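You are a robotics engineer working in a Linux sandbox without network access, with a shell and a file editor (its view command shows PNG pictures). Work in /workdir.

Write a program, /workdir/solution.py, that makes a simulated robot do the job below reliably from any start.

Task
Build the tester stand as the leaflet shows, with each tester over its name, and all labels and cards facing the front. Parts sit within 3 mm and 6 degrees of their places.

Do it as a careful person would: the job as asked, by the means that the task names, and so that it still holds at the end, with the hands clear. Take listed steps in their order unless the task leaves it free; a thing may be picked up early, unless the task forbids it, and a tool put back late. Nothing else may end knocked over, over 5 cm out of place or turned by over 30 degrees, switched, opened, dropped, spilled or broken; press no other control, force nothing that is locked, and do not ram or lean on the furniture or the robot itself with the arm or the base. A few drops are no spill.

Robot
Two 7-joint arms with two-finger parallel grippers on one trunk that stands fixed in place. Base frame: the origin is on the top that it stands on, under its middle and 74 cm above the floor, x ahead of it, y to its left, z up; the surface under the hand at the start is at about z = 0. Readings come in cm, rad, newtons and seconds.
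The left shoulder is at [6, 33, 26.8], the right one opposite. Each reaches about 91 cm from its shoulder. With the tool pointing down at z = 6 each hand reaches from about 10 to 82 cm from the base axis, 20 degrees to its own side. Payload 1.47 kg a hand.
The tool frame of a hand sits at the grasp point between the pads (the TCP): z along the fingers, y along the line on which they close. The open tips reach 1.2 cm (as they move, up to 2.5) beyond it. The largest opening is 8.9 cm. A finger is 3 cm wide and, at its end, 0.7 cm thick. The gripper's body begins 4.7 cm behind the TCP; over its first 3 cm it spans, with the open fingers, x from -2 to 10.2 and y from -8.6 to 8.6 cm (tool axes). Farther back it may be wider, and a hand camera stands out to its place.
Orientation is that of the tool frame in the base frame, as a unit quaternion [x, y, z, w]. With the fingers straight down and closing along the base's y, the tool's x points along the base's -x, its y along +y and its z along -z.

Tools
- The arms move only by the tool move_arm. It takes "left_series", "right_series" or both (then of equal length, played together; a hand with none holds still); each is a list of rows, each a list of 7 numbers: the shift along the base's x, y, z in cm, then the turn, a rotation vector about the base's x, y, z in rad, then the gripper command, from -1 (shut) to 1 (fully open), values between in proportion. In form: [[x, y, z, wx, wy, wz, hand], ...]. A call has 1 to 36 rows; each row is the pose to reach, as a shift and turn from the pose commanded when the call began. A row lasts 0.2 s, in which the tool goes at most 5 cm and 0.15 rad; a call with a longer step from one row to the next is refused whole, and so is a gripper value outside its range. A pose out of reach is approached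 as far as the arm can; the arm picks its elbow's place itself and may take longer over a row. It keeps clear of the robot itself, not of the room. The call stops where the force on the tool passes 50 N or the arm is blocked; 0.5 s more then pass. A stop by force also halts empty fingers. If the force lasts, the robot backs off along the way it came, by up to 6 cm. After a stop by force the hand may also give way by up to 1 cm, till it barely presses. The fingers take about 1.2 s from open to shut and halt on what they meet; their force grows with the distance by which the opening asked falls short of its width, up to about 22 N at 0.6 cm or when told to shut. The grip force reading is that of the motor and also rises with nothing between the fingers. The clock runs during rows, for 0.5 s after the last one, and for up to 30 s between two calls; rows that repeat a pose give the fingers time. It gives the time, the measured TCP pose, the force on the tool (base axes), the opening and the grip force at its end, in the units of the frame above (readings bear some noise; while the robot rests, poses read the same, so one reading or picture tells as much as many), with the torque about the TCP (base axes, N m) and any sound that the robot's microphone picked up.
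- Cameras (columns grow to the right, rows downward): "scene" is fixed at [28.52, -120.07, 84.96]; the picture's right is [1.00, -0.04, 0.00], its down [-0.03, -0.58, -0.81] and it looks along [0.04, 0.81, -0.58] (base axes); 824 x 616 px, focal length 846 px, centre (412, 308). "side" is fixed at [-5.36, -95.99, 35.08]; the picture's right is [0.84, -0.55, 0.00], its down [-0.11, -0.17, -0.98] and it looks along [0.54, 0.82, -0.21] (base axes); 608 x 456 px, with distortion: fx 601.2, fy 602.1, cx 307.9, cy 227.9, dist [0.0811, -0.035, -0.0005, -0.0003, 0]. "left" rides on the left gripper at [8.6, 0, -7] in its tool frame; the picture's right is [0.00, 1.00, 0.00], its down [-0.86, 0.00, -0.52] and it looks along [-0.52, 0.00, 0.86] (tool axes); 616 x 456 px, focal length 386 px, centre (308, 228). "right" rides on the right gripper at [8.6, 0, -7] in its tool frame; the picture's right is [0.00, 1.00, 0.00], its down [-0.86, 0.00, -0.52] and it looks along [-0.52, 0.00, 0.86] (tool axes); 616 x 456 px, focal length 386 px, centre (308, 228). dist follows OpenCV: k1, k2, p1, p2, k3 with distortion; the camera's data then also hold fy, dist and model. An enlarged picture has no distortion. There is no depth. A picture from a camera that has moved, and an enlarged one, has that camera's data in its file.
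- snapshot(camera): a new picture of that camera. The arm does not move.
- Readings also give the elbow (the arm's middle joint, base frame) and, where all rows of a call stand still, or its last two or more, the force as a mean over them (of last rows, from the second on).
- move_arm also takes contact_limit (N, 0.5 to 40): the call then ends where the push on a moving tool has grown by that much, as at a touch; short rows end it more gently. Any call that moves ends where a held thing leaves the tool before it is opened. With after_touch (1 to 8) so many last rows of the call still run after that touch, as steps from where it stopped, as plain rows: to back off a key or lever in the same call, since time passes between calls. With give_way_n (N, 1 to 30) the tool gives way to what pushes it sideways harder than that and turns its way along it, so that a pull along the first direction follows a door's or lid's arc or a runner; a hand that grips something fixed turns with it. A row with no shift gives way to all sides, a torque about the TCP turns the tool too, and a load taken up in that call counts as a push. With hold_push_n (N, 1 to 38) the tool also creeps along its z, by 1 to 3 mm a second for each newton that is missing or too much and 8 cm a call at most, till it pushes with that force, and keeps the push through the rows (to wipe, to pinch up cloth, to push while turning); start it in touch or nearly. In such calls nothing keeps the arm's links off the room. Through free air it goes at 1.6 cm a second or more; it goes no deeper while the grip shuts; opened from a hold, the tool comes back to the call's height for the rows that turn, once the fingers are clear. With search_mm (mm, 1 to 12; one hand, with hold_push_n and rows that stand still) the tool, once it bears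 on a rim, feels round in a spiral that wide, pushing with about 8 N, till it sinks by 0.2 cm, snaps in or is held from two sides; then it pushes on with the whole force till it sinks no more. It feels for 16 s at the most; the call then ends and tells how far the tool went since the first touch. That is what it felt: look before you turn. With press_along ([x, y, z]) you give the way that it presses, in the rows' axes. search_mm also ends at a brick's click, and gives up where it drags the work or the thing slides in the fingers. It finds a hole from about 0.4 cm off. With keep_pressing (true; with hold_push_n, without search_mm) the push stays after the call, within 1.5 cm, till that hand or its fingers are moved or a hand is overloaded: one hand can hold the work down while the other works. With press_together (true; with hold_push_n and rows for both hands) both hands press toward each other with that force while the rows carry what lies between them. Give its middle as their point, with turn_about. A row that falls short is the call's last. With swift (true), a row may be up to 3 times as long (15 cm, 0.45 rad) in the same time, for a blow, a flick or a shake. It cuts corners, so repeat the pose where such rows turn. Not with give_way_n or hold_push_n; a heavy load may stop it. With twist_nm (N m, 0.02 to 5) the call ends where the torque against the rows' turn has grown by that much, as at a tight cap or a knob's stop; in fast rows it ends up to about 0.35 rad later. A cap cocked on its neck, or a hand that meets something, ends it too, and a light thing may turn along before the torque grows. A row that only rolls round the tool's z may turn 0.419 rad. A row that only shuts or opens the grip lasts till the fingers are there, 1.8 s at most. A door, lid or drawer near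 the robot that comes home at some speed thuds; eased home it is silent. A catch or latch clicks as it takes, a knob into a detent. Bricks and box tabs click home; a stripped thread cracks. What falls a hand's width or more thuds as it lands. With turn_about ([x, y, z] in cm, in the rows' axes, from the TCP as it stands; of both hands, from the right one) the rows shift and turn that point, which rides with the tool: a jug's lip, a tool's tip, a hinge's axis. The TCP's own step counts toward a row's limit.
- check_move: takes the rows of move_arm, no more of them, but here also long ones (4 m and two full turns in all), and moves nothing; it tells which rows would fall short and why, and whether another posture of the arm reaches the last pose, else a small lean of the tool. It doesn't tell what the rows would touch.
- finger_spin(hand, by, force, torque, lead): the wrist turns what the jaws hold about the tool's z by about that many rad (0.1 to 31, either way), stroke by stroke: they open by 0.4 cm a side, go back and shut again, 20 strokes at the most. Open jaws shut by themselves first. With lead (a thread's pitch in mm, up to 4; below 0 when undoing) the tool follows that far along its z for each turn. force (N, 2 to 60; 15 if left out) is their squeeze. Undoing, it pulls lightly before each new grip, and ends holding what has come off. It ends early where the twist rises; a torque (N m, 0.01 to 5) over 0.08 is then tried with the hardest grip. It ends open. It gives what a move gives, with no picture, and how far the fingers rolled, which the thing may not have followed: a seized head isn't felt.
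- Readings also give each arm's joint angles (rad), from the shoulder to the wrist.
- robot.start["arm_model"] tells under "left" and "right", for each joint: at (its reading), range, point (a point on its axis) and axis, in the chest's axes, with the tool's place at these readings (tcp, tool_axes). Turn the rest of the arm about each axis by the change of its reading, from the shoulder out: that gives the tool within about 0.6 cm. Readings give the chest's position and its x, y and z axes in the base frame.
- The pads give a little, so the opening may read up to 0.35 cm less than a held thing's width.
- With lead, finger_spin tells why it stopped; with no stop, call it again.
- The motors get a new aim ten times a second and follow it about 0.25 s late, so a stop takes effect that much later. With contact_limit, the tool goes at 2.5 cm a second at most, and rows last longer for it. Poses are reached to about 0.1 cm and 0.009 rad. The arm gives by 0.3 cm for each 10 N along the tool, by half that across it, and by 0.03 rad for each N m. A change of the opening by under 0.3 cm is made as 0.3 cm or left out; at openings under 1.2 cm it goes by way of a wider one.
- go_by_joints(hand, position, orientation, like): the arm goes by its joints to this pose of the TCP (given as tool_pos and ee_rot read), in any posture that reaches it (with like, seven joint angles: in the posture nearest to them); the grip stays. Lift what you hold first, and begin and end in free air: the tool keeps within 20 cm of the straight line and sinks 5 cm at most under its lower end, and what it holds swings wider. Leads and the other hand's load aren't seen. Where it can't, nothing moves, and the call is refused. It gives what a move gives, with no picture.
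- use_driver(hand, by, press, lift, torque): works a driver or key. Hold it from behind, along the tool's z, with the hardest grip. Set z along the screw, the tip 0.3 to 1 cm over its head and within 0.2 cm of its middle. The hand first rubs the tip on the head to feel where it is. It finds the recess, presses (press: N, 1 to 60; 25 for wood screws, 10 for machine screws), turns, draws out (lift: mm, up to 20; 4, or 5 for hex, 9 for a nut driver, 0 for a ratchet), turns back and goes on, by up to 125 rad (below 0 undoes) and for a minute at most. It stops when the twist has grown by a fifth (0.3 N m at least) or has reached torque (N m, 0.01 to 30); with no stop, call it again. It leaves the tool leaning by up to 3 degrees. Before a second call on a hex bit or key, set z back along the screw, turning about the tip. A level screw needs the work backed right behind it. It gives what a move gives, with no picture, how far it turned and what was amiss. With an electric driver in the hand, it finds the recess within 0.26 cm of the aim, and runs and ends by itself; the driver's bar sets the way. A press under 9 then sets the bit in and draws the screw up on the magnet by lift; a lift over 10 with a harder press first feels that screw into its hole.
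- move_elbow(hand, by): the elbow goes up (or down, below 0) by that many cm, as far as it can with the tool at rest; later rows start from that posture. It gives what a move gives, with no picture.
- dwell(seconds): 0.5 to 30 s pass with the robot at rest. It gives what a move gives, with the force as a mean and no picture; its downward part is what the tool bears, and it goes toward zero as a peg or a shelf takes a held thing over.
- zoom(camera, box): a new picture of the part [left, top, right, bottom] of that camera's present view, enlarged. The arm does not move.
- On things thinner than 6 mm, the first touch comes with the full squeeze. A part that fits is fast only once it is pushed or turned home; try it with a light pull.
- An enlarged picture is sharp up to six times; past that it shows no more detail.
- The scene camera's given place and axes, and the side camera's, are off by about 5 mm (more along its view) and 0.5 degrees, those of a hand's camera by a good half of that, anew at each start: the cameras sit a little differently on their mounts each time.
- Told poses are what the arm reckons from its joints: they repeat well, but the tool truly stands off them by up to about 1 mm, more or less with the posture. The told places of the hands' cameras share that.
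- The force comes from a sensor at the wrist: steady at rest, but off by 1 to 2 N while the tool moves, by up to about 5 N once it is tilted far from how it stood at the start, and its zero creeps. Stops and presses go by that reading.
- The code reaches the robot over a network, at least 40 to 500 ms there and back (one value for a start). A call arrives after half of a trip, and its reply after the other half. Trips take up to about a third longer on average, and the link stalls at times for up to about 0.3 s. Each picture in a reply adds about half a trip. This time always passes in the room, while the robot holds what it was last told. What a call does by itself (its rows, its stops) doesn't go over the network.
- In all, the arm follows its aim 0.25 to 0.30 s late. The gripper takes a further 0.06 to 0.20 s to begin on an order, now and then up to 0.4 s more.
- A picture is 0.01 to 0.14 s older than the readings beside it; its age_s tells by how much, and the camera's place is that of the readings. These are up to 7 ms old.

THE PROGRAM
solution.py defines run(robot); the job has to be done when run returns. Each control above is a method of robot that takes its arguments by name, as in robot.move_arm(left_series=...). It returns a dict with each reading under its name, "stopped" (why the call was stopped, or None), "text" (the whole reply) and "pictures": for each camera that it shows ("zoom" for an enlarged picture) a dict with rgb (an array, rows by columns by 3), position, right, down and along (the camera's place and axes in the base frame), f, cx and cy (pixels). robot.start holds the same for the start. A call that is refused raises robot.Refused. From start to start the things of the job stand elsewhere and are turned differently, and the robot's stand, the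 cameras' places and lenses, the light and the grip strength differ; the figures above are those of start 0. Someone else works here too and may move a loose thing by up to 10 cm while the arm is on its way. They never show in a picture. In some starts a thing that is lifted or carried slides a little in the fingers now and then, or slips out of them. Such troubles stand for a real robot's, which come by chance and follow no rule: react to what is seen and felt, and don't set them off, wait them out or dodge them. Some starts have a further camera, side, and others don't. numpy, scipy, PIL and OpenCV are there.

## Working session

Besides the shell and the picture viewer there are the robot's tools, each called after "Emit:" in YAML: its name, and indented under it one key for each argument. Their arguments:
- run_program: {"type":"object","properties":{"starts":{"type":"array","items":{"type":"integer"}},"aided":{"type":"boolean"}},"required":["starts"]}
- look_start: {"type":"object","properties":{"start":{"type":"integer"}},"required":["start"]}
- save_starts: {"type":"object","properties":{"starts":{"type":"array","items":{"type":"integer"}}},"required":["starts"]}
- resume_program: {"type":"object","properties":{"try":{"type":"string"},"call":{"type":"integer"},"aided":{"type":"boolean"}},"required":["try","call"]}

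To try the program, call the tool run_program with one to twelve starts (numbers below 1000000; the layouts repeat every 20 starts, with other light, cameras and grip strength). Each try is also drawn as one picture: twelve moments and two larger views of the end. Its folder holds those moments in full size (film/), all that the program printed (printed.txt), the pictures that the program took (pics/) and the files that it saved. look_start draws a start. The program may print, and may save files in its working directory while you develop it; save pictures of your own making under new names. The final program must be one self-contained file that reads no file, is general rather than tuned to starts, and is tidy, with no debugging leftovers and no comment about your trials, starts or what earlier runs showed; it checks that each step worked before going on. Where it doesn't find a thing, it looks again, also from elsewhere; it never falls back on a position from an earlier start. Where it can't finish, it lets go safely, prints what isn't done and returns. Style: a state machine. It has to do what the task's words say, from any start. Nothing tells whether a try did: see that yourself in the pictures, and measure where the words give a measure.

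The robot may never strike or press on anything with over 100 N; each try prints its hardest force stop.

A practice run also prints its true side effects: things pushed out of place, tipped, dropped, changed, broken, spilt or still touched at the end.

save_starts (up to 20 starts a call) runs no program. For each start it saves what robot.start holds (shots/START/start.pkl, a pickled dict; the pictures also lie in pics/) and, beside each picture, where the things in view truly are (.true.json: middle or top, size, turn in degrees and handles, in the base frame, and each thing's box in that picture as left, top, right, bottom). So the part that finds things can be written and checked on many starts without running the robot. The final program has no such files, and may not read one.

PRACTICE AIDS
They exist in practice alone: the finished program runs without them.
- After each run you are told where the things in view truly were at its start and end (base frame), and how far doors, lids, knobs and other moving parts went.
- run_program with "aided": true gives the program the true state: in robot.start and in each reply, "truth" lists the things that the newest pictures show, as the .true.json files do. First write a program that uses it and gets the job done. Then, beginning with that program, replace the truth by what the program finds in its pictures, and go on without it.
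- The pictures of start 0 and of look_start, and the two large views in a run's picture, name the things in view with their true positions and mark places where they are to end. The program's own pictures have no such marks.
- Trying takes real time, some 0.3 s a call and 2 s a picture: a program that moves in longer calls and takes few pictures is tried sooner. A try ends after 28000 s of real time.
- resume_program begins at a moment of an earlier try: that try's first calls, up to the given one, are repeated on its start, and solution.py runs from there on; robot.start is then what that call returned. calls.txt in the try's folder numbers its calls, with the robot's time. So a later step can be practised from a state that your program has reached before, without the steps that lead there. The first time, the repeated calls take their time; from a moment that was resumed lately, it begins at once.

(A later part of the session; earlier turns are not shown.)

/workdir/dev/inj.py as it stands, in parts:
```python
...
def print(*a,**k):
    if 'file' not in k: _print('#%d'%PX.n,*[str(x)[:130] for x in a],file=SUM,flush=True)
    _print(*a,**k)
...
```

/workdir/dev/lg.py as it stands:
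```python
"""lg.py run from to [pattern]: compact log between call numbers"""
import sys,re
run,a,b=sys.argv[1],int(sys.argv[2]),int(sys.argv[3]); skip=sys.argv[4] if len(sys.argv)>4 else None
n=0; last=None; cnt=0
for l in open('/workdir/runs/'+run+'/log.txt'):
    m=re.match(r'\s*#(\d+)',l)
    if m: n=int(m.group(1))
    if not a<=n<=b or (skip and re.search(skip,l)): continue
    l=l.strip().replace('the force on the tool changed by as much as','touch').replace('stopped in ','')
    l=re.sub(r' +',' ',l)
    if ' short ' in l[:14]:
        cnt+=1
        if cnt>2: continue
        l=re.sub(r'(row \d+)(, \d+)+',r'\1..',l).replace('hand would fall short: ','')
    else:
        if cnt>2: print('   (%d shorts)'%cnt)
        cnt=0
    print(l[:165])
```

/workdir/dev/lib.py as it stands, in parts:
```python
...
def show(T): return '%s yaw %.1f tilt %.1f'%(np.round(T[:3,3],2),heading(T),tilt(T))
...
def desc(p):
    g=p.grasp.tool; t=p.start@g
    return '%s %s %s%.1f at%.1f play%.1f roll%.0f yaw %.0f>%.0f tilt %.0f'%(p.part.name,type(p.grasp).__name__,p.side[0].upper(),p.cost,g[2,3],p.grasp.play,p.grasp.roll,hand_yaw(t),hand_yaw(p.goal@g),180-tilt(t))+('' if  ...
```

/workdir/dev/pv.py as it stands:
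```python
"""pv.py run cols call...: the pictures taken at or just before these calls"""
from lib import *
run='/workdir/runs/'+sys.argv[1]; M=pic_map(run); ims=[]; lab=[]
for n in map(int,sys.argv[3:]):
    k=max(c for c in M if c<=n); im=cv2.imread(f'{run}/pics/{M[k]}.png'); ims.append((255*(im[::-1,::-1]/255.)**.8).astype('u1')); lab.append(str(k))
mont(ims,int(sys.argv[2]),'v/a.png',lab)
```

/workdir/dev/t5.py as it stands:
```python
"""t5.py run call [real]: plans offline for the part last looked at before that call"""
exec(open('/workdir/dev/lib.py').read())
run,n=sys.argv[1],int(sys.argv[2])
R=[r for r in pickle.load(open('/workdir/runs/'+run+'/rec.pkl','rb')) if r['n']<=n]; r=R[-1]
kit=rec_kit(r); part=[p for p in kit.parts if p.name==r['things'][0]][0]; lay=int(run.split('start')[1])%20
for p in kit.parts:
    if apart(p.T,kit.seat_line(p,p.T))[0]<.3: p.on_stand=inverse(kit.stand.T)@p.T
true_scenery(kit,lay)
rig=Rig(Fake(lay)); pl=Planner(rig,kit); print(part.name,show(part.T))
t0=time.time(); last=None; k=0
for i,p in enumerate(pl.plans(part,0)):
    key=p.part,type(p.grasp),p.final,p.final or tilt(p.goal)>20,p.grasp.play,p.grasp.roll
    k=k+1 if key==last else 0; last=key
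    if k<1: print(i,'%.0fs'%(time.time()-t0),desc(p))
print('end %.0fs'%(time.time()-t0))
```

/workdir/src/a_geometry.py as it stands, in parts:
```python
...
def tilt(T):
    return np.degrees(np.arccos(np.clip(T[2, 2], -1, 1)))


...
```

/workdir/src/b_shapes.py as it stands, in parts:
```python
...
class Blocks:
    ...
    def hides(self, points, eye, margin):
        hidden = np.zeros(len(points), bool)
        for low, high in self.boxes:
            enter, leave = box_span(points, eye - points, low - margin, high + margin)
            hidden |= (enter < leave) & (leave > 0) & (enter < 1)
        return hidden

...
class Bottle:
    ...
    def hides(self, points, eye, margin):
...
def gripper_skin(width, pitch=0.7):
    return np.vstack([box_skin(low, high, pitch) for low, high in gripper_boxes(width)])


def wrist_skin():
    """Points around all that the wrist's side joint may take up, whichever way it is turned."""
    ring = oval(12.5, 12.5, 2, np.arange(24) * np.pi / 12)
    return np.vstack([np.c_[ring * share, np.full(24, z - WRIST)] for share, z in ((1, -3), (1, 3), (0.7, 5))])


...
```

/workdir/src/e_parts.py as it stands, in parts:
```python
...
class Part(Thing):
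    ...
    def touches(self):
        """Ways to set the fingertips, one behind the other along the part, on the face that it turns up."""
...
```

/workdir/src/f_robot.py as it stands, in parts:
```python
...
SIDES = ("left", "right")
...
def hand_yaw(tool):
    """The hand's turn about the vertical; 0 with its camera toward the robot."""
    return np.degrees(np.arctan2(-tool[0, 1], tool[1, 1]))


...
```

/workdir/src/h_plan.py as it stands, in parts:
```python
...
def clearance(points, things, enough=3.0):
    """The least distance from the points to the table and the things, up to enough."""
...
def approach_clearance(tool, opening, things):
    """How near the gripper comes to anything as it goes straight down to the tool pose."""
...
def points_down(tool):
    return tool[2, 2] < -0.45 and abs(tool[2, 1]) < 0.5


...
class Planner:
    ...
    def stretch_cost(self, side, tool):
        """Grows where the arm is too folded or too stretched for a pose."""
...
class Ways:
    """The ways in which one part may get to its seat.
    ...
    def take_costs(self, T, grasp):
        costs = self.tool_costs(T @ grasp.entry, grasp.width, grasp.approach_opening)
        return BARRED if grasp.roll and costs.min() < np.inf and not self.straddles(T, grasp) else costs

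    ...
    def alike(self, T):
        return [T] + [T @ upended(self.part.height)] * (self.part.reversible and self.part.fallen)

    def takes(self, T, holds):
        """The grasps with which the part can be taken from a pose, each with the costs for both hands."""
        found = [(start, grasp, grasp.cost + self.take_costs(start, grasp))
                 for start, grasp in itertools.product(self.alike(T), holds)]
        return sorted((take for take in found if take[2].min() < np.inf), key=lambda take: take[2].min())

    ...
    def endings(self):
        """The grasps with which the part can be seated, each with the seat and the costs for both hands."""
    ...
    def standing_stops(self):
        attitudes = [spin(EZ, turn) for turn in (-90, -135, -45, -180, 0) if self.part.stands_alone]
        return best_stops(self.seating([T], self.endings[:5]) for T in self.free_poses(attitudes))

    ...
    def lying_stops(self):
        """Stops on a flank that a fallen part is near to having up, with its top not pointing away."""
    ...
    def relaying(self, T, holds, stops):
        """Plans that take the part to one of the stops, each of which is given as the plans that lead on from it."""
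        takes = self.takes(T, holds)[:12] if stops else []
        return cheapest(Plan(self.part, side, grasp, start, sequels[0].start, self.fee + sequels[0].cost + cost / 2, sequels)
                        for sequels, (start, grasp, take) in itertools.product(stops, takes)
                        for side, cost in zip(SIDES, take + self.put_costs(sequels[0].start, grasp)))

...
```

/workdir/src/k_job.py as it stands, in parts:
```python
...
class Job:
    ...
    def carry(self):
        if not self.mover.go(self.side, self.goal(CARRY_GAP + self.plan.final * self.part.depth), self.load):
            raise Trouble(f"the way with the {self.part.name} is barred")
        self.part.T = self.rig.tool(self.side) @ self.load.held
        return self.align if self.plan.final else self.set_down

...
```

```bash
cd /workdir; cat > dev/t6.py <<'E'
exec(open('/workdir/dev/t5.py').read().split('t0=time')[0])
w=Ways(pl,part,2); print(show(kit.stand.T))
out=[]
for S in w.alike(part.T):
  for g in w.holds+list(part.touches()):
    tool=S@g.entry
    if not points_down(tool) or tilt(tool)<(float(sys.argv[3]) if len(sys.argv)>3 else 150): continue
    rooms={t.name:approach_clearance(tool,g.approach_opening,[t]) for t in w.things}
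    fl=carry(tool,gripper_skin(g.approach_opening))[:,2].min(); fl2=carry(tool,gripper_skin(g.width))[:,2].min()
    wr={t.name:round(clearance(carry(tool,wrist_skin()),[t]),1) for t in w.things if t is not kit.trunk and clearance(carry(tool,wrist_skin()),[t])<1.3}
    eye=carry(tool,rig.on_tool['left'][:3,3])
    out.append((type(g) is Grasp,min(min(rooms.values()),fl2),'%s at %.1f yaw %.0f tilt %.0f floor %.2f'%(type(g).__name__,g.tool[2,3],hand_yaw(tool),180-tilt(tool),fl2),{k:round(float(v),2) for k,v in rooms.items() if v<min(fl-.01,1)},wr,[t.name for t in w.things if t.hides(tool[None,:3,3],eye,0.)[0]],np.array([pl.stretch_cost(s,tool) for s in SIDES]),w.take_costs(S,g)))
for kind in (True,False):
  for o in sorted((o for o in out if o[0]==kind),key=lambda o:-o[1])[:7 if kind else 3]: print(*o[2:])
E
python3 dev/t6.py 033_start18 1122 | cut -c1-200; python3 dev/t6.py 033_start12 1343 | cut -c1-200;  python3 dev/t6.py 033_start10 941 | cut -c1-200; python3 dev/pv.py 033_start18 1 1103; cp v/a.png v/b1.png; python3 dev/pv.py 033_start12 1 1337; cp v/a.png v/b2.png;  grep "inspect night" runs/033_start10/log.txt | cut -c1-150
```

```text
hand lotion [ 26.07 -32.61   1.95] yaw -71.0 tilt 96.4
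[29.26 -2.65  0.01] yaw -85.4 tilt 0.1
Grasp at 0.3 yaw 19 tilt 19 floor 1.58 {} {} [] [1.48 0.54] [1.59 0.65]
Grasp at 0.3 yaw -161 tilt 19 floor 1.58 {} {} [] [1.48 0.15] [1.59 0.26]
Grasp at 0.4 yaw 19 tilt 19 floor 1.37 {} {} [] [1.47 0.55] [2.11 1.19]
Grasp at 0.4 yaw -161 tilt 19 floor 1.37 {} {} [] [1.47 0.16] [2.11 0.8 ]
Grasp at 2.4 yaw 19 tilt 19 floor 1.36 {} {} [] [1.45 0.93] [2.11 1.59]
Grasp at 2.4 yaw -161 tilt 19 floor 1.36 {} {} [] [1.45 0.54] [2.11 1.2 ]
Grasp at 1.5 yaw 19 tilt 7 floor 1.25 {'tester board': 0.91} {} [] [1.95  inf] [2.88  inf]
Touch at 4.9 yaw 109 tilt 22 floor 2.33 {} {} [] [ inf 1.89] [ inf 2.22]
Touch at 4.9 yaw 109 tilt 20 floor 2.33 {} {} [] [0.59  inf] [0.93  inf]
Touch at 4.9 yaw -71 tilt 20 floor 2.33 {} {} [] [0.57  inf] [0.91  inf]
hand lotion [ 22.81 -16.85   1.25] yaw 178.6 tilt 90.9
[31.75 -2.45  0.04] yaw -89.0 tilt 0.2
Grasp at 0.3 yaw -91 tilt 24 floor 0.91 {'stand': 0.58, 'tester board': 0.66} {} [] [0.37 2.1 ] [1.82 3.55]
Grasp at 0.3 yaw 89 tilt 24 floor 0.91 {'stand': 0.58, 'tester board': 0.66} {} [] [0.  2.1] [1.45 3.55]
Grasp at 0.4 yaw -91 tilt 24 floor 0.70 {'stand': 0.49, 'tester board': 0.52} {} [] [0.37 2.09] [1.98 3.7 ]
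Grasp at 0.4 yaw 89 tilt 24 floor 0.70 {'stand': 0.49, 'tester board': 0.52} {} [] [0.   2.09] [1.61 3.7 ]
Grasp at 0.5 yaw -91 tilt 24 floor 0.50 {'stand': 0.4, 'tester board': 0.45} {} [] [0.37 2.08] [1.9  3.62]
Grasp at 0.5 yaw 89 tilt 24 floor 0.50 {'stand': 0.4, 'tester board': 0.45} {} [] [0.   2.08] [1.54 3.62]
Grasp at 1.5 yaw -91 tilt 1 floor 0.86 {'stand': 0.18, 'tester board': 0.73} {} [] [0.29 0.69] [inf inf]
Touch at 2.7 yaw -1 tilt 19 floor 2.29 {} {} [] [0. 0.] [0.7 0.7]
Touch at 2.7 yaw -1 tilt 1 floor 2.27 {} {} [] [0.   0.48] [0.05 0.53]
Touch at 2.7 yaw 179 tilt 1 floor 2.27 {} {} [] [0.   0.48] [0.05 0.53]
night lotion [ 37.8  -38.78   2.81] yaw -33.6 tilt 96.6
[27.11 -8.09  0.03] yaw -93.3 tilt 0.1
Grasp at 3.9 yaw 7 tilt 19 floor 1.00 {} {} [] [ inf 0.21] [ inf 0.52]
Grasp at 3.9 yaw -173 tilt 19 floor 1.00 {} {} [] [inf  0.] [ inf 0.31]
Grasp at 5.5 yaw 7 tilt 19 floor 0.81 {} {} [] [ inf 0.24] [ inf 1.01]
Grasp at 5.5 yaw -173 tilt 19 floor 0.81 {} {} [] [inf  0.] [ inf 0.77]
Grasp at 4.0 yaw 7 tilt 19 floor 0.79 {} {} [] [ inf 0.21] [ inf 1.05]
Grasp at 4.0 yaw -173 tilt 19 floor 0.79 {} {} [] [inf  0.] [ inf 0.83]
Grasp at 0.7 yaw 7 tilt 19 floor 1.36 {'tester board': 0.77} {} [] [ inf 0.38] [ inf 1.37]
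Touch at 3.0 yaw -82 tilt 9 floor 4.15 {} {} [] [inf  0.] [ inf 0.34]
Touch at 3.0 yaw -82 tilt 16 floor 4.30 {} {} [] [inf  0.] [ inf 0.34]
Touch at 3.0 yaw -82 tilt 27 floor 4.30 {} {} [] [inf  0.] [ inf 0.34]
    #871 inspect night lotion  -> None [ 37.79 -38.74   2.74] y-35.9 t96.3 err [ 0.01 -0.01 -0.04] dyaw 4.1 ttilt 97 sup [0.99, 1.0, 1.0]
    #916 inspect night lotion  -> None [ 37.8  -38.71   2.76] y-36.1 t96.3 err [ 0.02  0.02 -0.03] dyaw 3.9 ttilt 97 sup [1.0, 1.0, 1.0]
    #936 inspect night lotion  -> None [ 37.78 -38.71   2.74] y-36.0 t96.3 err [-0.    0.02 -0.04] dyaw 4.0 ttilt 97 sup [0.99, 1.0, 1.0]
```

```bash
cd /workdir; cat > dev/t9.py <<'E'
exec(open('/workdir/dev/t5.py').read().split('t0=time')[0])
w=Ways(pl,part,2); t0=time.time()
print('endings',len(w.endings),[(round(g.tool[2,3],1),round(hand_yaw(s@g.tool)),round(180-tilt(s@g.tool)),c.round(1).tolist()) for g,s,c in w.endings[:6]],'%.0fs'%(time.time()-t0))
print('standing',len(w.standing_stops),[show(s[0].start) for s in w.standing_stops[:6]],'%.0fs'%(time.time()-t0))
print('lying',len(w.lying_stops),'%.0fs'%(time.time()-t0))
for s in w.lying_stops[:4]: print('  ',show(s[0].start),desc(s[0]))
tk=w.takes(part.T,w.holds); print('takes',len(tk))
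print('relay',len(w.relaying(part.T,w.holds,w.lying_stops)))
print('low',[(round(g.tool[2,3],1),round(180-tilt(part.T@g.tool)),round(carry(part.T@g.tool,gripper_skin(g.width))[:,2].min(),2)) for _,g,_ in tk])
E
export OMP_NUM_THREADS=1 OPENBLAS_NUM_THREADS=1; python3 dev/t9.py 033_start18 1122 > v/o1.txt 2>&1 & python3 dev/t9.py 033_start10 941 > v/o2.txt 2>&1; wait; cat v/o1.txt v/o2.txt | cut -c1-600;  python3 dev/lg.py 033_start10 922 941 | cut -c1-220 | tail -8
```

```text
hand lotion [ 26.07 -32.61   1.95] yaw -71.0 tilt 96.4
endings 59 [(np.float64(8.2), 5, 35, [0.9, 0.9]), (np.float64(8.1), 5, 45, [1.1, 1.1]), (np.float64(8.2), 5, 30, [1.1, 1.1]), (np.float64(8.1), -175, 38, [1.6, 1.6]), (np.float64(8.1), -175, 45, [1.7, 1.7]), (np.float64(8.2), 5, 25, [1.8, 1.8])] 2s
standing 30 ['[ 37.84 -34.46   0.6 ] yaw -135.0 tilt 0.0', '[ 37.84 -34.46   0.6 ] yaw 0.0 tilt 0.0', '[ 37.84 -29.96   0.6 ] yaw -135.0 tilt 0.0', '[ 37.84 -29.96   0.6 ] yaw 0.0 tilt 0.0', '[ 37.84 -25.46   0.6 ] yaw -90.0 tilt 0.0', '[ 37.84 -25.46   0.6 ] yaw -135.0 tilt 0.0'] 12s
lying 0 83s
takes 61
relay 0
low [(np.float64(0.5), 19, np.float64(1.16)), (np.float64(0.4), 19, np.float64(1.37)), (np.float64(0.3), 19, np.float64(1.58)), (np.float64(-0.5), 39, np.float64(1.17)), (np.float64(-0.7), 39, np.float64(1.39)), (np.float64(0.5), 19, np.float64(1.16)), (np.float64(-0.9), 39, np.float64(1.61)), (np.float64(0.4), 19, np.float64(1.37)), (np.float64(5.6), 39, np.float64(0.49)), (np.float64(0.3), 19, np.float64(1.58)), (np.float64(3.5), 39, np.float64(0.72)), (np.float64(5.4), 39, np.float64(0.72)), (np.float64(5.2), 39, np.float64(0.94)), (np.float64(4.6), 19, np.float64(0.71)), (np.float64(-0.5),
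night lotion [ 37.8  -38.78   2.81] yaw -33.6 tilt 96.6
endings 46 [(np.float64(6.9), -3, 15, [0.4, 0.4]), (np.float64(6.9), -3, 20, [0.5, 0.5]), (np.float64(6.9), -3, 25, [0.6, 0.6]), (np.float64(6.9), -3, 30, [0.8, 0.9]), (np.float64(7.0), -3, 12, [0.8, 0.8]), (np.float64(6.9), -3, 35, [0.9, 1.1])] 2s
standing 30 ['[ 37.05 -39.45   0.6 ] yaw -45.0 tilt 0.0', '[ 37.05 -39.45   0.6 ] yaw -180.0 tilt 0.0', '[ 37.05 -39.45   0.6 ] yaw 0.0 tilt 0.0', '[ 37.05 -34.95   0.6 ] yaw -180.0 tilt 0.0', '[ 37.05 -34.95   0.6 ] yaw 0.0 tilt 0.0', '[ 32.55 -39.45   0.6 ] yaw 0.0 tilt 0.0'] 10s
lying 30 121s
   [ 14.55 -31.25   1.25] yaw 0.0 tilt 90.0 night lotion Grasp L3.8 at8.2 play1.8 roll0 yaw 90>-3 tilt 45
   [ 18.3  -25.2    1.25] yaw 45.0 tilt 90.0 night lotion Grasp L3.8 at6.6 play1.8 roll0 yaw 135>-3 tilt 45
   [ 14.55 -26.75   1.25] yaw 0.0 tilt 90.0 night lotion Grasp L3.8 at6.6 play1.8 roll0 yaw 90>-3 tilt 45
   [ 19.85 -16.95   1.25] yaw 90.0 tilt 90.0 night lotion Grasp L3.8 at6.6 play1.8 roll0 yaw -180>-3 tilt 45
takes 52
relay 0
low [(np.float64(4.1), 19, np.float64(0.58)), (np.float64(4.0), 19, np.float64(0.79)), (np.float64(3.9), 19, np.float64(1.0)), (np.float64(4.1), 19, np.float64(0.58)), (np.float64(4.0), 19, np.float64(0.79)), (np.float64(3.9), 19, np.float64(1.0)), (np.float64(4.7), 9, np.float64(0.3)), (np.float64(5.7), 19, np.float64(0.4)), (np.float64(4.7), 9, np.float64(0.5)), (np.float64(5.6), 19, np.float64(0.6)), (np.float64(1.5), 9, np.float64(0.87)), (np.float64(5.5), 19, np.float64(0.81)), (np.float64(4.7), 9, np.float64(0.7)), (np.float64(1.5), 9, np.float64(1.07)), (np.float64(5.7), 19, np.float64(
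#936 inspect night lotion -> None [ 37.78 -38.71 2.74] y-36.0 t96.3 err [-0. 0.02 -0.04] dyaw 4.0 ttilt 97 sup [0.99, 1.0, 1.0]
#939 track night lotion right -> True [ 37.8 -38.78 2.81] y-33.6 t96.6 err [ 0.01 -0.04 -0. ] dyaw 6.4 ttilt 97 sup [1.0]
#939 ink night lotion 0.228
#939 t=1954 rt=1742 MAKE_PLAN night lotion
TROUBLE no hand can take the night lotion
#941 t=1957 rt=1942 RECOVER night lotion
*** GIVE UP night lotion [43.0, -38.0, 2.2] yaw -40.0 tilt 97
END cpu 907 rss 462 MB
```

```bash
cd /workdir && wc -l src/* && cat src/a_geometry.py src/b_shapes.py
```

```text
    98 src/a_geometry.py
   274 src/b_shapes.py
   212 src/d_fit.py
   392 src/e_parts.py
   191 src/f_robot.py
   176 src/g_find.py
   379 src/h_plan.py
   102 src/i_move.py
   317 src/j_eyes.py
   337 src/k_job.py
  2478 total
import collections
import contextlib
import functools
import itertools
from dataclasses import dataclass

import cv2
import numpy as np
from scipy.spatial.transform import Rotation

EX, EY, EZ = np.eye(3)
AXES = (EZ, -EZ, EX, -EX, EY, -EY)


# ---------------------------------------------------------------- rigid motions
# A pose is a 4 x 4 matrix in cm; angles are in degrees unless named otherwise.

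def pose(at=(0, 0, 0), turn=None):
    T = np.eye(4)
    T[:3, 3] = at
    if turn is not None:
        T[:3, :3] = turn
    return T


def shift(x=0.0, y=0.0, z=0.0):
    return pose((x, y, z))


def spin(axis, degrees):
    return pose(turn=Rotation.from_rotvec(np.radians(degrees) * np.asarray(axis, float)).as_matrix())


def twist(x):
    """The pose for a shift and a rotation vector (rad)."""
    return pose(x[:3], Rotation.from_rotvec(x[3:]).as_matrix())


def inverse(T):
    return pose(-T[:3, :3].T @ T[:3, 3], T[:3, :3].T)


def carry(T, points):
    return np.asarray(points, float) @ T[:3, :3].T + T[:3, 3]


def step_between(A, B):
    """Shift and rotation vector (rad), in base axes, that lead from pose A to pose B."""
    return np.r_[B[:3, 3] - A[:3, 3], Rotation.from_matrix(B[:3, :3] @ A[:3, :3].T).as_rotvec()]


def stepped(A, step):
    return pose(A[:3, 3] + step[:3], Rotation.from_rotvec(step[3:]).as_matrix() @ A[:3, :3])


def apart(A, B):
    """Distance and angle between two poses."""
    step = step_between(A, B)
    return np.linalg.norm(step[:3]), np.degrees(np.linalg.norm(step[3:]))


def raised(T, dz):
    return shift(z=dz) @ T


def heading(T):
    return np.degrees(np.arctan2(T[1, 0], T[0, 0]))


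def turned(T, point, degrees):
    """A pose turned about the vertical through a point."""
    return pose(point) @ spin(EZ, degrees) @ pose(-np.asarray(point)) @ T


def uppermost(T):
    """The direction, along one of a pose's own axes, that points up most nearly."""
    return max(AXES, key=lambda axis: axis @ T[2, :3])


def tilt(T):
    return np.degrees(np.arccos(np.clip(T[2, 2], -1, 1)))


def turn_onto(a, b):
    """The least turn that takes one direction to another."""
    return pose(turn=Rotation.align_vectors([b], [a])[0].as_matrix())


def levelled(T, z):
    return pose((T[0, 3], T[1, 3], z)) @ spin(EZ, heading(T))


def unit(v):
    return v / np.maximum(np.linalg.norm(v, axis=-1, keepdims=True), 1e-9)


def dot(a, b):
    return np.sum(a * b, axis=-1)


# ---------------------------------------------------------------- shapes
# A shape's frame lies in the middle of its foot: x to the right as seen from the front,
# y to the back, z up.

EDGE_PITCH = 0.25


def oval(a, b, power, angles):
    c, s = np.cos(angles), np.sin(angles)
    r = (np.abs(c) ** power + np.abs(s) ** power) ** (-1 / power)
    return np.stack([a * r * c, b * r * s], axis=-1)


def box_span(start, ray, low, high):
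    """Where the lines start + t * ray enter and leave a box."""
    ray = np.where(np.abs(ray) < 1e-9, 1e-9, ray)
    t0, t1 = (low - start) / ray, (high - start) / ray
    return np.minimum(t0, t1).max(axis=-1), np.maximum(t0, t1).min(axis=-1)


def box_distance(points, low, high):
    beyond = np.maximum(low - points, points - high)
    return np.linalg.norm(np.maximum(beyond, 0), axis=-1) + np.minimum(beyond.max(axis=-1), 0)


def box_corners(low, high):
    return np.array(list(itertools.product(*zip(low, high))))


def box_skin(low, high, pitch):
    """Points on the faces of a box."""
    lines = [np.linspace(a, b, int(np.ceil(abs(b - a) / pitch)) + 1) for a, b in zip(low, high)]
    grid = np.stack(np.meshgrid(*lines, indexing="ij"), axis=-1)
    outer = np.ones(grid.shape[:3], bool)
    outer[1:-1, 1:-1, 1:-1] = False
    return grid[outer]


class Blocks:
    """A shape made of boxes with rounded edges and of holes with chamfered mouths."""

    def __init__(self):
        self.boxes = []
        self.edges = np.zeros((0, 15))

    def add_edge(self, points, tangent, normal_a, normal_b, radius=0.0, weight=1.0, detail=0.0):
        """An edge between two faces. One of a hole has a detail: the width it takes to tell it."""
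        columns = [np.broadcast_to(v, points.shape) for v in (points, tangent, normal_a, normal_b)]
        extras = np.broadcast_to([radius, weight, detail], (len(points), 3))
        self.edges = np.vstack([self.edges, np.hstack(columns + [extras])])

    def add_line(self, a, b, normal_a, normal_b, radius=0.0, weight=1.0, detail=0.0):
        length = np.linalg.norm(b - a)
        count = max(2, int(length / EDGE_PITCH + 0.5))
        trim = min(0.3 * length, 0.08 + radius)
        along = np.linspace(trim, length - trim, count)[:, None]
        self.add_edge(a + along * unit(b - a), unit(b - a), normal_a, normal_b, radius, weight, detail)

    def add_box(self, size, at=(0, 0, 0), radius=0.0, weight=1.0, foot_weight=0.3):
        half = np.array(size) / 2
        middle = np.array(at) + EZ * half[2]
        self.boxes.append((middle - half, middle + half))
        axes = np.eye(3)
        for i, j, k in ((0, 1, 2), (1, 0, 2), (2, 0, 1)):
            for sj, sk in itertools.product((-1, 1), repeat=2):
                centre = middle + sj * half[j] * axes[j] + sk * half[k] * axes[k]
                share = foot_weight if k == 2 and sk < 0 else 1.0
                self.add_line(centre - half[i] * axes[i], centre + half[i] * axes[i],
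                              sj * axes[j], sk * axes[k], radius, weight * share)
        return self

    def add_square_hole(self, at, size, chamfer):
        half = np.array(size) / 2
        for (i, out), side in itertools.product(((0, EX), (1, EY)), (-1, 1)):
            along, slope = np.cross(EZ, out), unit(EZ - side * out)
            for grow, depth, other, detail in ((chamfer, 0, EZ, chamfer), (0, chamfer, -side * out, 1.0)):
                centre = np.array(at) + side * out * (half[i] + grow) - EZ * depth
                reach = along * (half[1 - i] + grow)
                self.add_line(centre - reach, centre + reach, slope, other, detail=detail)
        return self

    def add_oval_hole(self, at, size, power, chamfer):
        angles = np.linspace(0, 2 * np.pi, 48, endpoint=False)
        ring = np.c_[oval(size[0] / 2, size[1] / 2, power, angles), np.zeros(len(angles))]
        tangent = unit(np.roll(ring, -1, 0) - np.roll(ring, 1, 0))
        out = np.cross(tangent, EZ)
        self.add_edge(ring + at + chamfer * out, tangent, unit(EZ - out), EZ, detail=chamfer)
        self.add_edge(ring + at - chamfer * EZ, tangent, unit(EZ - out), -out, detail=1.0)
        return self

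    @property
    def bounds(self):
        return np.min([b[0] for b in self.boxes], 0), np.max([b[1] for b in self.boxes], 0)

    def contour(self, eye, focal):
        """Points of the edges seen from the eye, the direction across each, and their weights."""
        points, tangent, a, b = (self.edges[:, i:i + 3] for i in (0, 3, 6, 9))
        radius, weight, detail = self.edges[:, 12:13], self.edges[:, 13], self.edges[:, 14]
        ray = unit(eye - points)
        sees_a, sees_b = dot(a, ray) > 0, dot(b, ray) > 0
        across = unit(np.cross(ray, tangent))
        across *= np.where(dot(across, a + b) < 0, -1, 1)[:, None]
        inner = sees_a & sees_b
        points = points + radius * (np.where(inner[:, None], unit(a + b), across) - a - b)
        weight = weight * np.where(inner & (radius[:, 0] > 0), 0.3, 1.0) * np.sqrt(1 - dot(ray, tangent) ** 2)
        keep = (sees_a | sees_b) & (np.abs(dot(ray, tangent)) < 0.985)
        resolved = detail * focal > 3 * np.linalg.norm(eye - points, axis=1)
        hidden = self.hides(points, eye, -0.02 - 0.3 * radius.max())
        keep &= np.where(detail > 0, (resolved | ~inner) & (ray[:, 2] > 0.1), ~hidden)
        return points[keep], across[keep], weight[keep]

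    def hides(self, points, eye, margin):
        hidden = np.zeros(len(points), bool)
        for low, high in self.boxes:
            enter, leave = box_span(points, eye - points, low - margin, high + margin)
            hidden |= (enter < leave) & (leave > 0) & (enter < 1)
        return hidden

    def distance(self, points):
        return np.min([box_distance(points, low, high) for low, high in self.boxes], axis=0)

    def hull(self):
        return np.vstack([box_skin(low, high, 1.0) for low, high in self.boxes])

    def surface(self, eye):
        """Points that lie well within the shape's outline."""
        low, high = self.boxes[0]
        return low + (high - low) * np.array(list(itertools.product((0.12, 0.37, 0.63, 0.88), (0.15, 0.85), (0.55, 0.85))))

    def face_depth(self, x, z):
        return np.full_like(x, self.bounds[1][1])


class Bottle:
    """A shape with oval sections, given as rows of height, half width and half depth."""

    def __init__(self, sections, power, cap_from, cap_power):
        self.sections = np.array(sections, float)
        self.power, self.cap_from, self.cap_power = power, cap_from, cap_power
        top = self.sections[-1, 0]
        corner = np.array([*self.sections[:, 1:].max(axis=0), top])
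        self.bounds = corner * [-1, -1, 0], corner
        self.boxes = [self.bounds]
        run = np.r_[0, np.cumsum(np.linalg.norm(np.diff(self.sections, axis=0), axis=1))]
        stops = np.linspace(0, run[-1], int(top / 0.1))
        z, a, b = (np.interp(stops, run, column)[:, None] for column in self.sections.T)
        angles = np.linspace(0, 2 * np.pi, 64, endpoint=False)
        rings = oval(a, b, self.power_at(z), angles)
        self.skin = np.dstack([rings, np.broadcast_to(z, rings.shape[:2])])
        around = np.roll(self.skin, -1, 1) - np.roll(self.skin, 1, 1)
        self.normals = unit(np.cross(around, np.gradient(self.skin, axis=0)))
        self.normals[0], self.normals[-1] = -EZ, EZ
        a, b = self.half_widths(cap_from)
        self.seam = np.c_[oval(a, b, self.power_at(cap_from), angles[::2]), np.full(32, cap_from)]

    def power_at(self, z):
        return np.interp(z, [self.cap_from - 1, self.cap_from], [self.power, self.cap_power])

    def half_widths(self, z):
        return (np.interp(z, self.sections[:, 0], self.sections[:, i]) for i in (1, 2))

    def contour(self, eye, focal):
        facing = dot(self.normals, unit(eye - self.skin))
        points, across, weights = [], [], []
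        for axis, weight in ((0, 0.7), (1, 0.4)):
            ahead = [np.roll(v, -1, axis) for v in (facing, self.skin, self.normals)]
            turns = facing * ahead[0] < 0
            turns[-1] &= axis == 1
            share = (facing[turns] / (facing[turns] - ahead[0][turns]))[:, None]
            points.append(self.skin[turns] * (1 - share) + ahead[1][turns] * share)
            across.append(unit(self.normals[turns] * (1 - share) + ahead[2][turns] * share))
            weights.append(np.full(len(share), weight))
        tangent, ray = unit(np.roll(self.seam, -1, 0) - np.roll(self.seam, 1, 0)), unit(eye - self.seam)
        front = dot(np.cross(tangent, EZ), ray) > 0.15
        points.append(self.seam[front])
        across.append(unit(np.cross(ray, tangent))[front])
        weights.append(np.ones(front.sum()))
        points, across, weights = (np.concatenate(v) for v in (points, across, weights))
        keep = ~self.hides(points, eye, -0.05)
        return points[keep], across[keep], weights[keep]

    def hides(self, points, eye, margin):
        low, high = self.bounds
        enter, leave = box_span(points, eye - points, low - margin, high + margin)
        enter = np.maximum(enter, 0)
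        hidden = enter < leave
        t = np.linspace(enter[hidden], leave[hidden], 24)[..., None]
        x, y, z = np.moveaxis(points[hidden] + t * (eye - points[hidden]), -1, 0)
        a, b = (np.maximum(w + margin, 1e-3) for w in self.half_widths(z))
        power = self.power_at(z)
        hidden[hidden] = (np.abs(x / a) ** power + np.abs(y / b) ** power < 1).any(axis=0)
        return hidden

    def distance(self, points):
        x, y, z = np.moveaxis(points, -1, 0)
        a, b = self.half_widths(np.clip(z, 0.3, self.bounds[1][2] - 0.3))
        power = self.power_at(z)
        level = np.maximum((np.abs(x / a) ** power + np.abs(y / b) ** power) ** (1 / power), 1e-6)
        beyond = np.stack([0.9 * np.hypot(x, y) * (1 - 1 / level), np.maximum(-z, z - self.bounds[1][2])])
        return np.linalg.norm(np.maximum(beyond, 0), axis=0) + np.minimum(beyond.max(axis=0), 0)

    def hull(self):
        return np.vstack([self.skin[:-1:8, ::4].reshape(-1, 3), self.skin[-1, ::4]])

    def surface(self, eye):
        points, normals = (v[4::6, ::5].reshape(-1, 3) for v in (self.skin, self.normals))
        points = points[dot(normals, unit(eye - points)) > 0.35]
        return points[~self.hides(points, eye, -0.05)]

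    def face_depth(self, x, z):
        a, b = self.half_widths(z)
        return b * np.maximum(1 - np.abs(x / a) ** self.power, 0) ** (1 / self.power)


OPEN = 8.9
WRIST = 24.7
CAMERA_BOXES = [((3.5, -0.6, -12.8), (8.2, 0.6, -9.0)), ((8.4, -1.2, -7.1), (9.9, 1.2, -6.5)),
                ((7.5, -1.2, -7.8), (10.3, 1.2, -7.1)), ((7.5, -1.2, -9.9), (10.7, 1.2, -7.8))]


def finger_tip(width):
    """How far the finger tips reach beyond the TCP at an opening."""
    return np.sqrt(5.5 ** 2 - (width / 2 - 0.82) ** 2) - 3.0


@functools.lru_cache(maxsize=None)
def gripper_boxes(width):
    """The gripper as boxes in its tool frame, the two fingers first."""
    tip, half = finger_tip(width), width / 2
    boxes = [((-1.5, half, tip - 4.1), (1.5, half + 0.65, tip)),
             ((-0.8, half, tip - 4.1), (0.8, half + 1.3, tip - 0.8)),
             ((-1.4, half, -4.8), (1.4, half + 1.6, tip - 4.1))]
    joint, elbow = np.array([0, half + 1.2, tip - 4.6]), np.array([0, 4.55 + 0.42 * width, tip - 6.7 - 0.17 * width])
    for a, b in ((joint, elbow), (elbow, np.array([0, 4.0, -8.5]))):
        boxes += [(middle - (0.75, 0.55, 0.55), middle + (0.75, 0.55, 0.55)) for middle in np.linspace(a, b, 6)]
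    boxes = [box for low, high in boxes
             for box in ((low, high), ((low[0], -high[1], low[2]), (high[0], -low[1], high[2])))]
    boxes += [((-2.0, -5.1, -8.2), (3.0, 5.1, -4.7)), ((-2.6, -3.5, -8.2), (3.3, 3.5, -6.5)),
              ((-2.8, -5.1, -15.0), (3.2, 5.1, -8.2)), ((-3.7, -3.7, -26.0), (3.7, 3.7, -8.2)),
              ((-5.5, -1.7, -11.9), (-3.2, 1.7, -8.2)), *CAMERA_BOXES]
    return [(np.array(low), np.array(high)) for low, high in boxes]


@functools.lru_cache(maxsize=None)
def gripper_skin(width, pitch=0.7):
    return np.vstack([box_skin(low, high, pitch) for low, high in gripper_boxes(width)])


def wrist_skin():
    """Points around all that the wrist's side joint may take up, whichever way it is turned."""
    ring = oval(12.5, 12.5, 2, np.arange(24) * np.pi / 12)
    return np.vstack([np.c_[ring * share, np.full(24, z - WRIST)] for share, z in ((1, -3), (1, 3), (0.7, 5))])


class Arm:
    """The links of an arm, as a string of balls through the given points."""

    RADIUS = 7.0

    def __init__(self, joints):
        self.balls = np.vstack([np.linspace(a, b, 8) for a, b in itertools.pairwise(joints)])

    def hides(self, points, eye, margin):
        rays, balls = points - eye, self.balls - eye
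        along = np.clip(balls @ rays.T / dot(rays, rays), 0, 1)
        return (np.linalg.norm(balls[:, None] - along[..., None] * rays, axis=-1) < self.RADIUS + margin).any(axis=0)


def gripper_shape(width, with_camera):
    shape = Blocks()
    shape.boxes = gripper_boxes(round(width, 1))[:None if with_camera else -len(CAMERA_BOXES)]
    return shape
```

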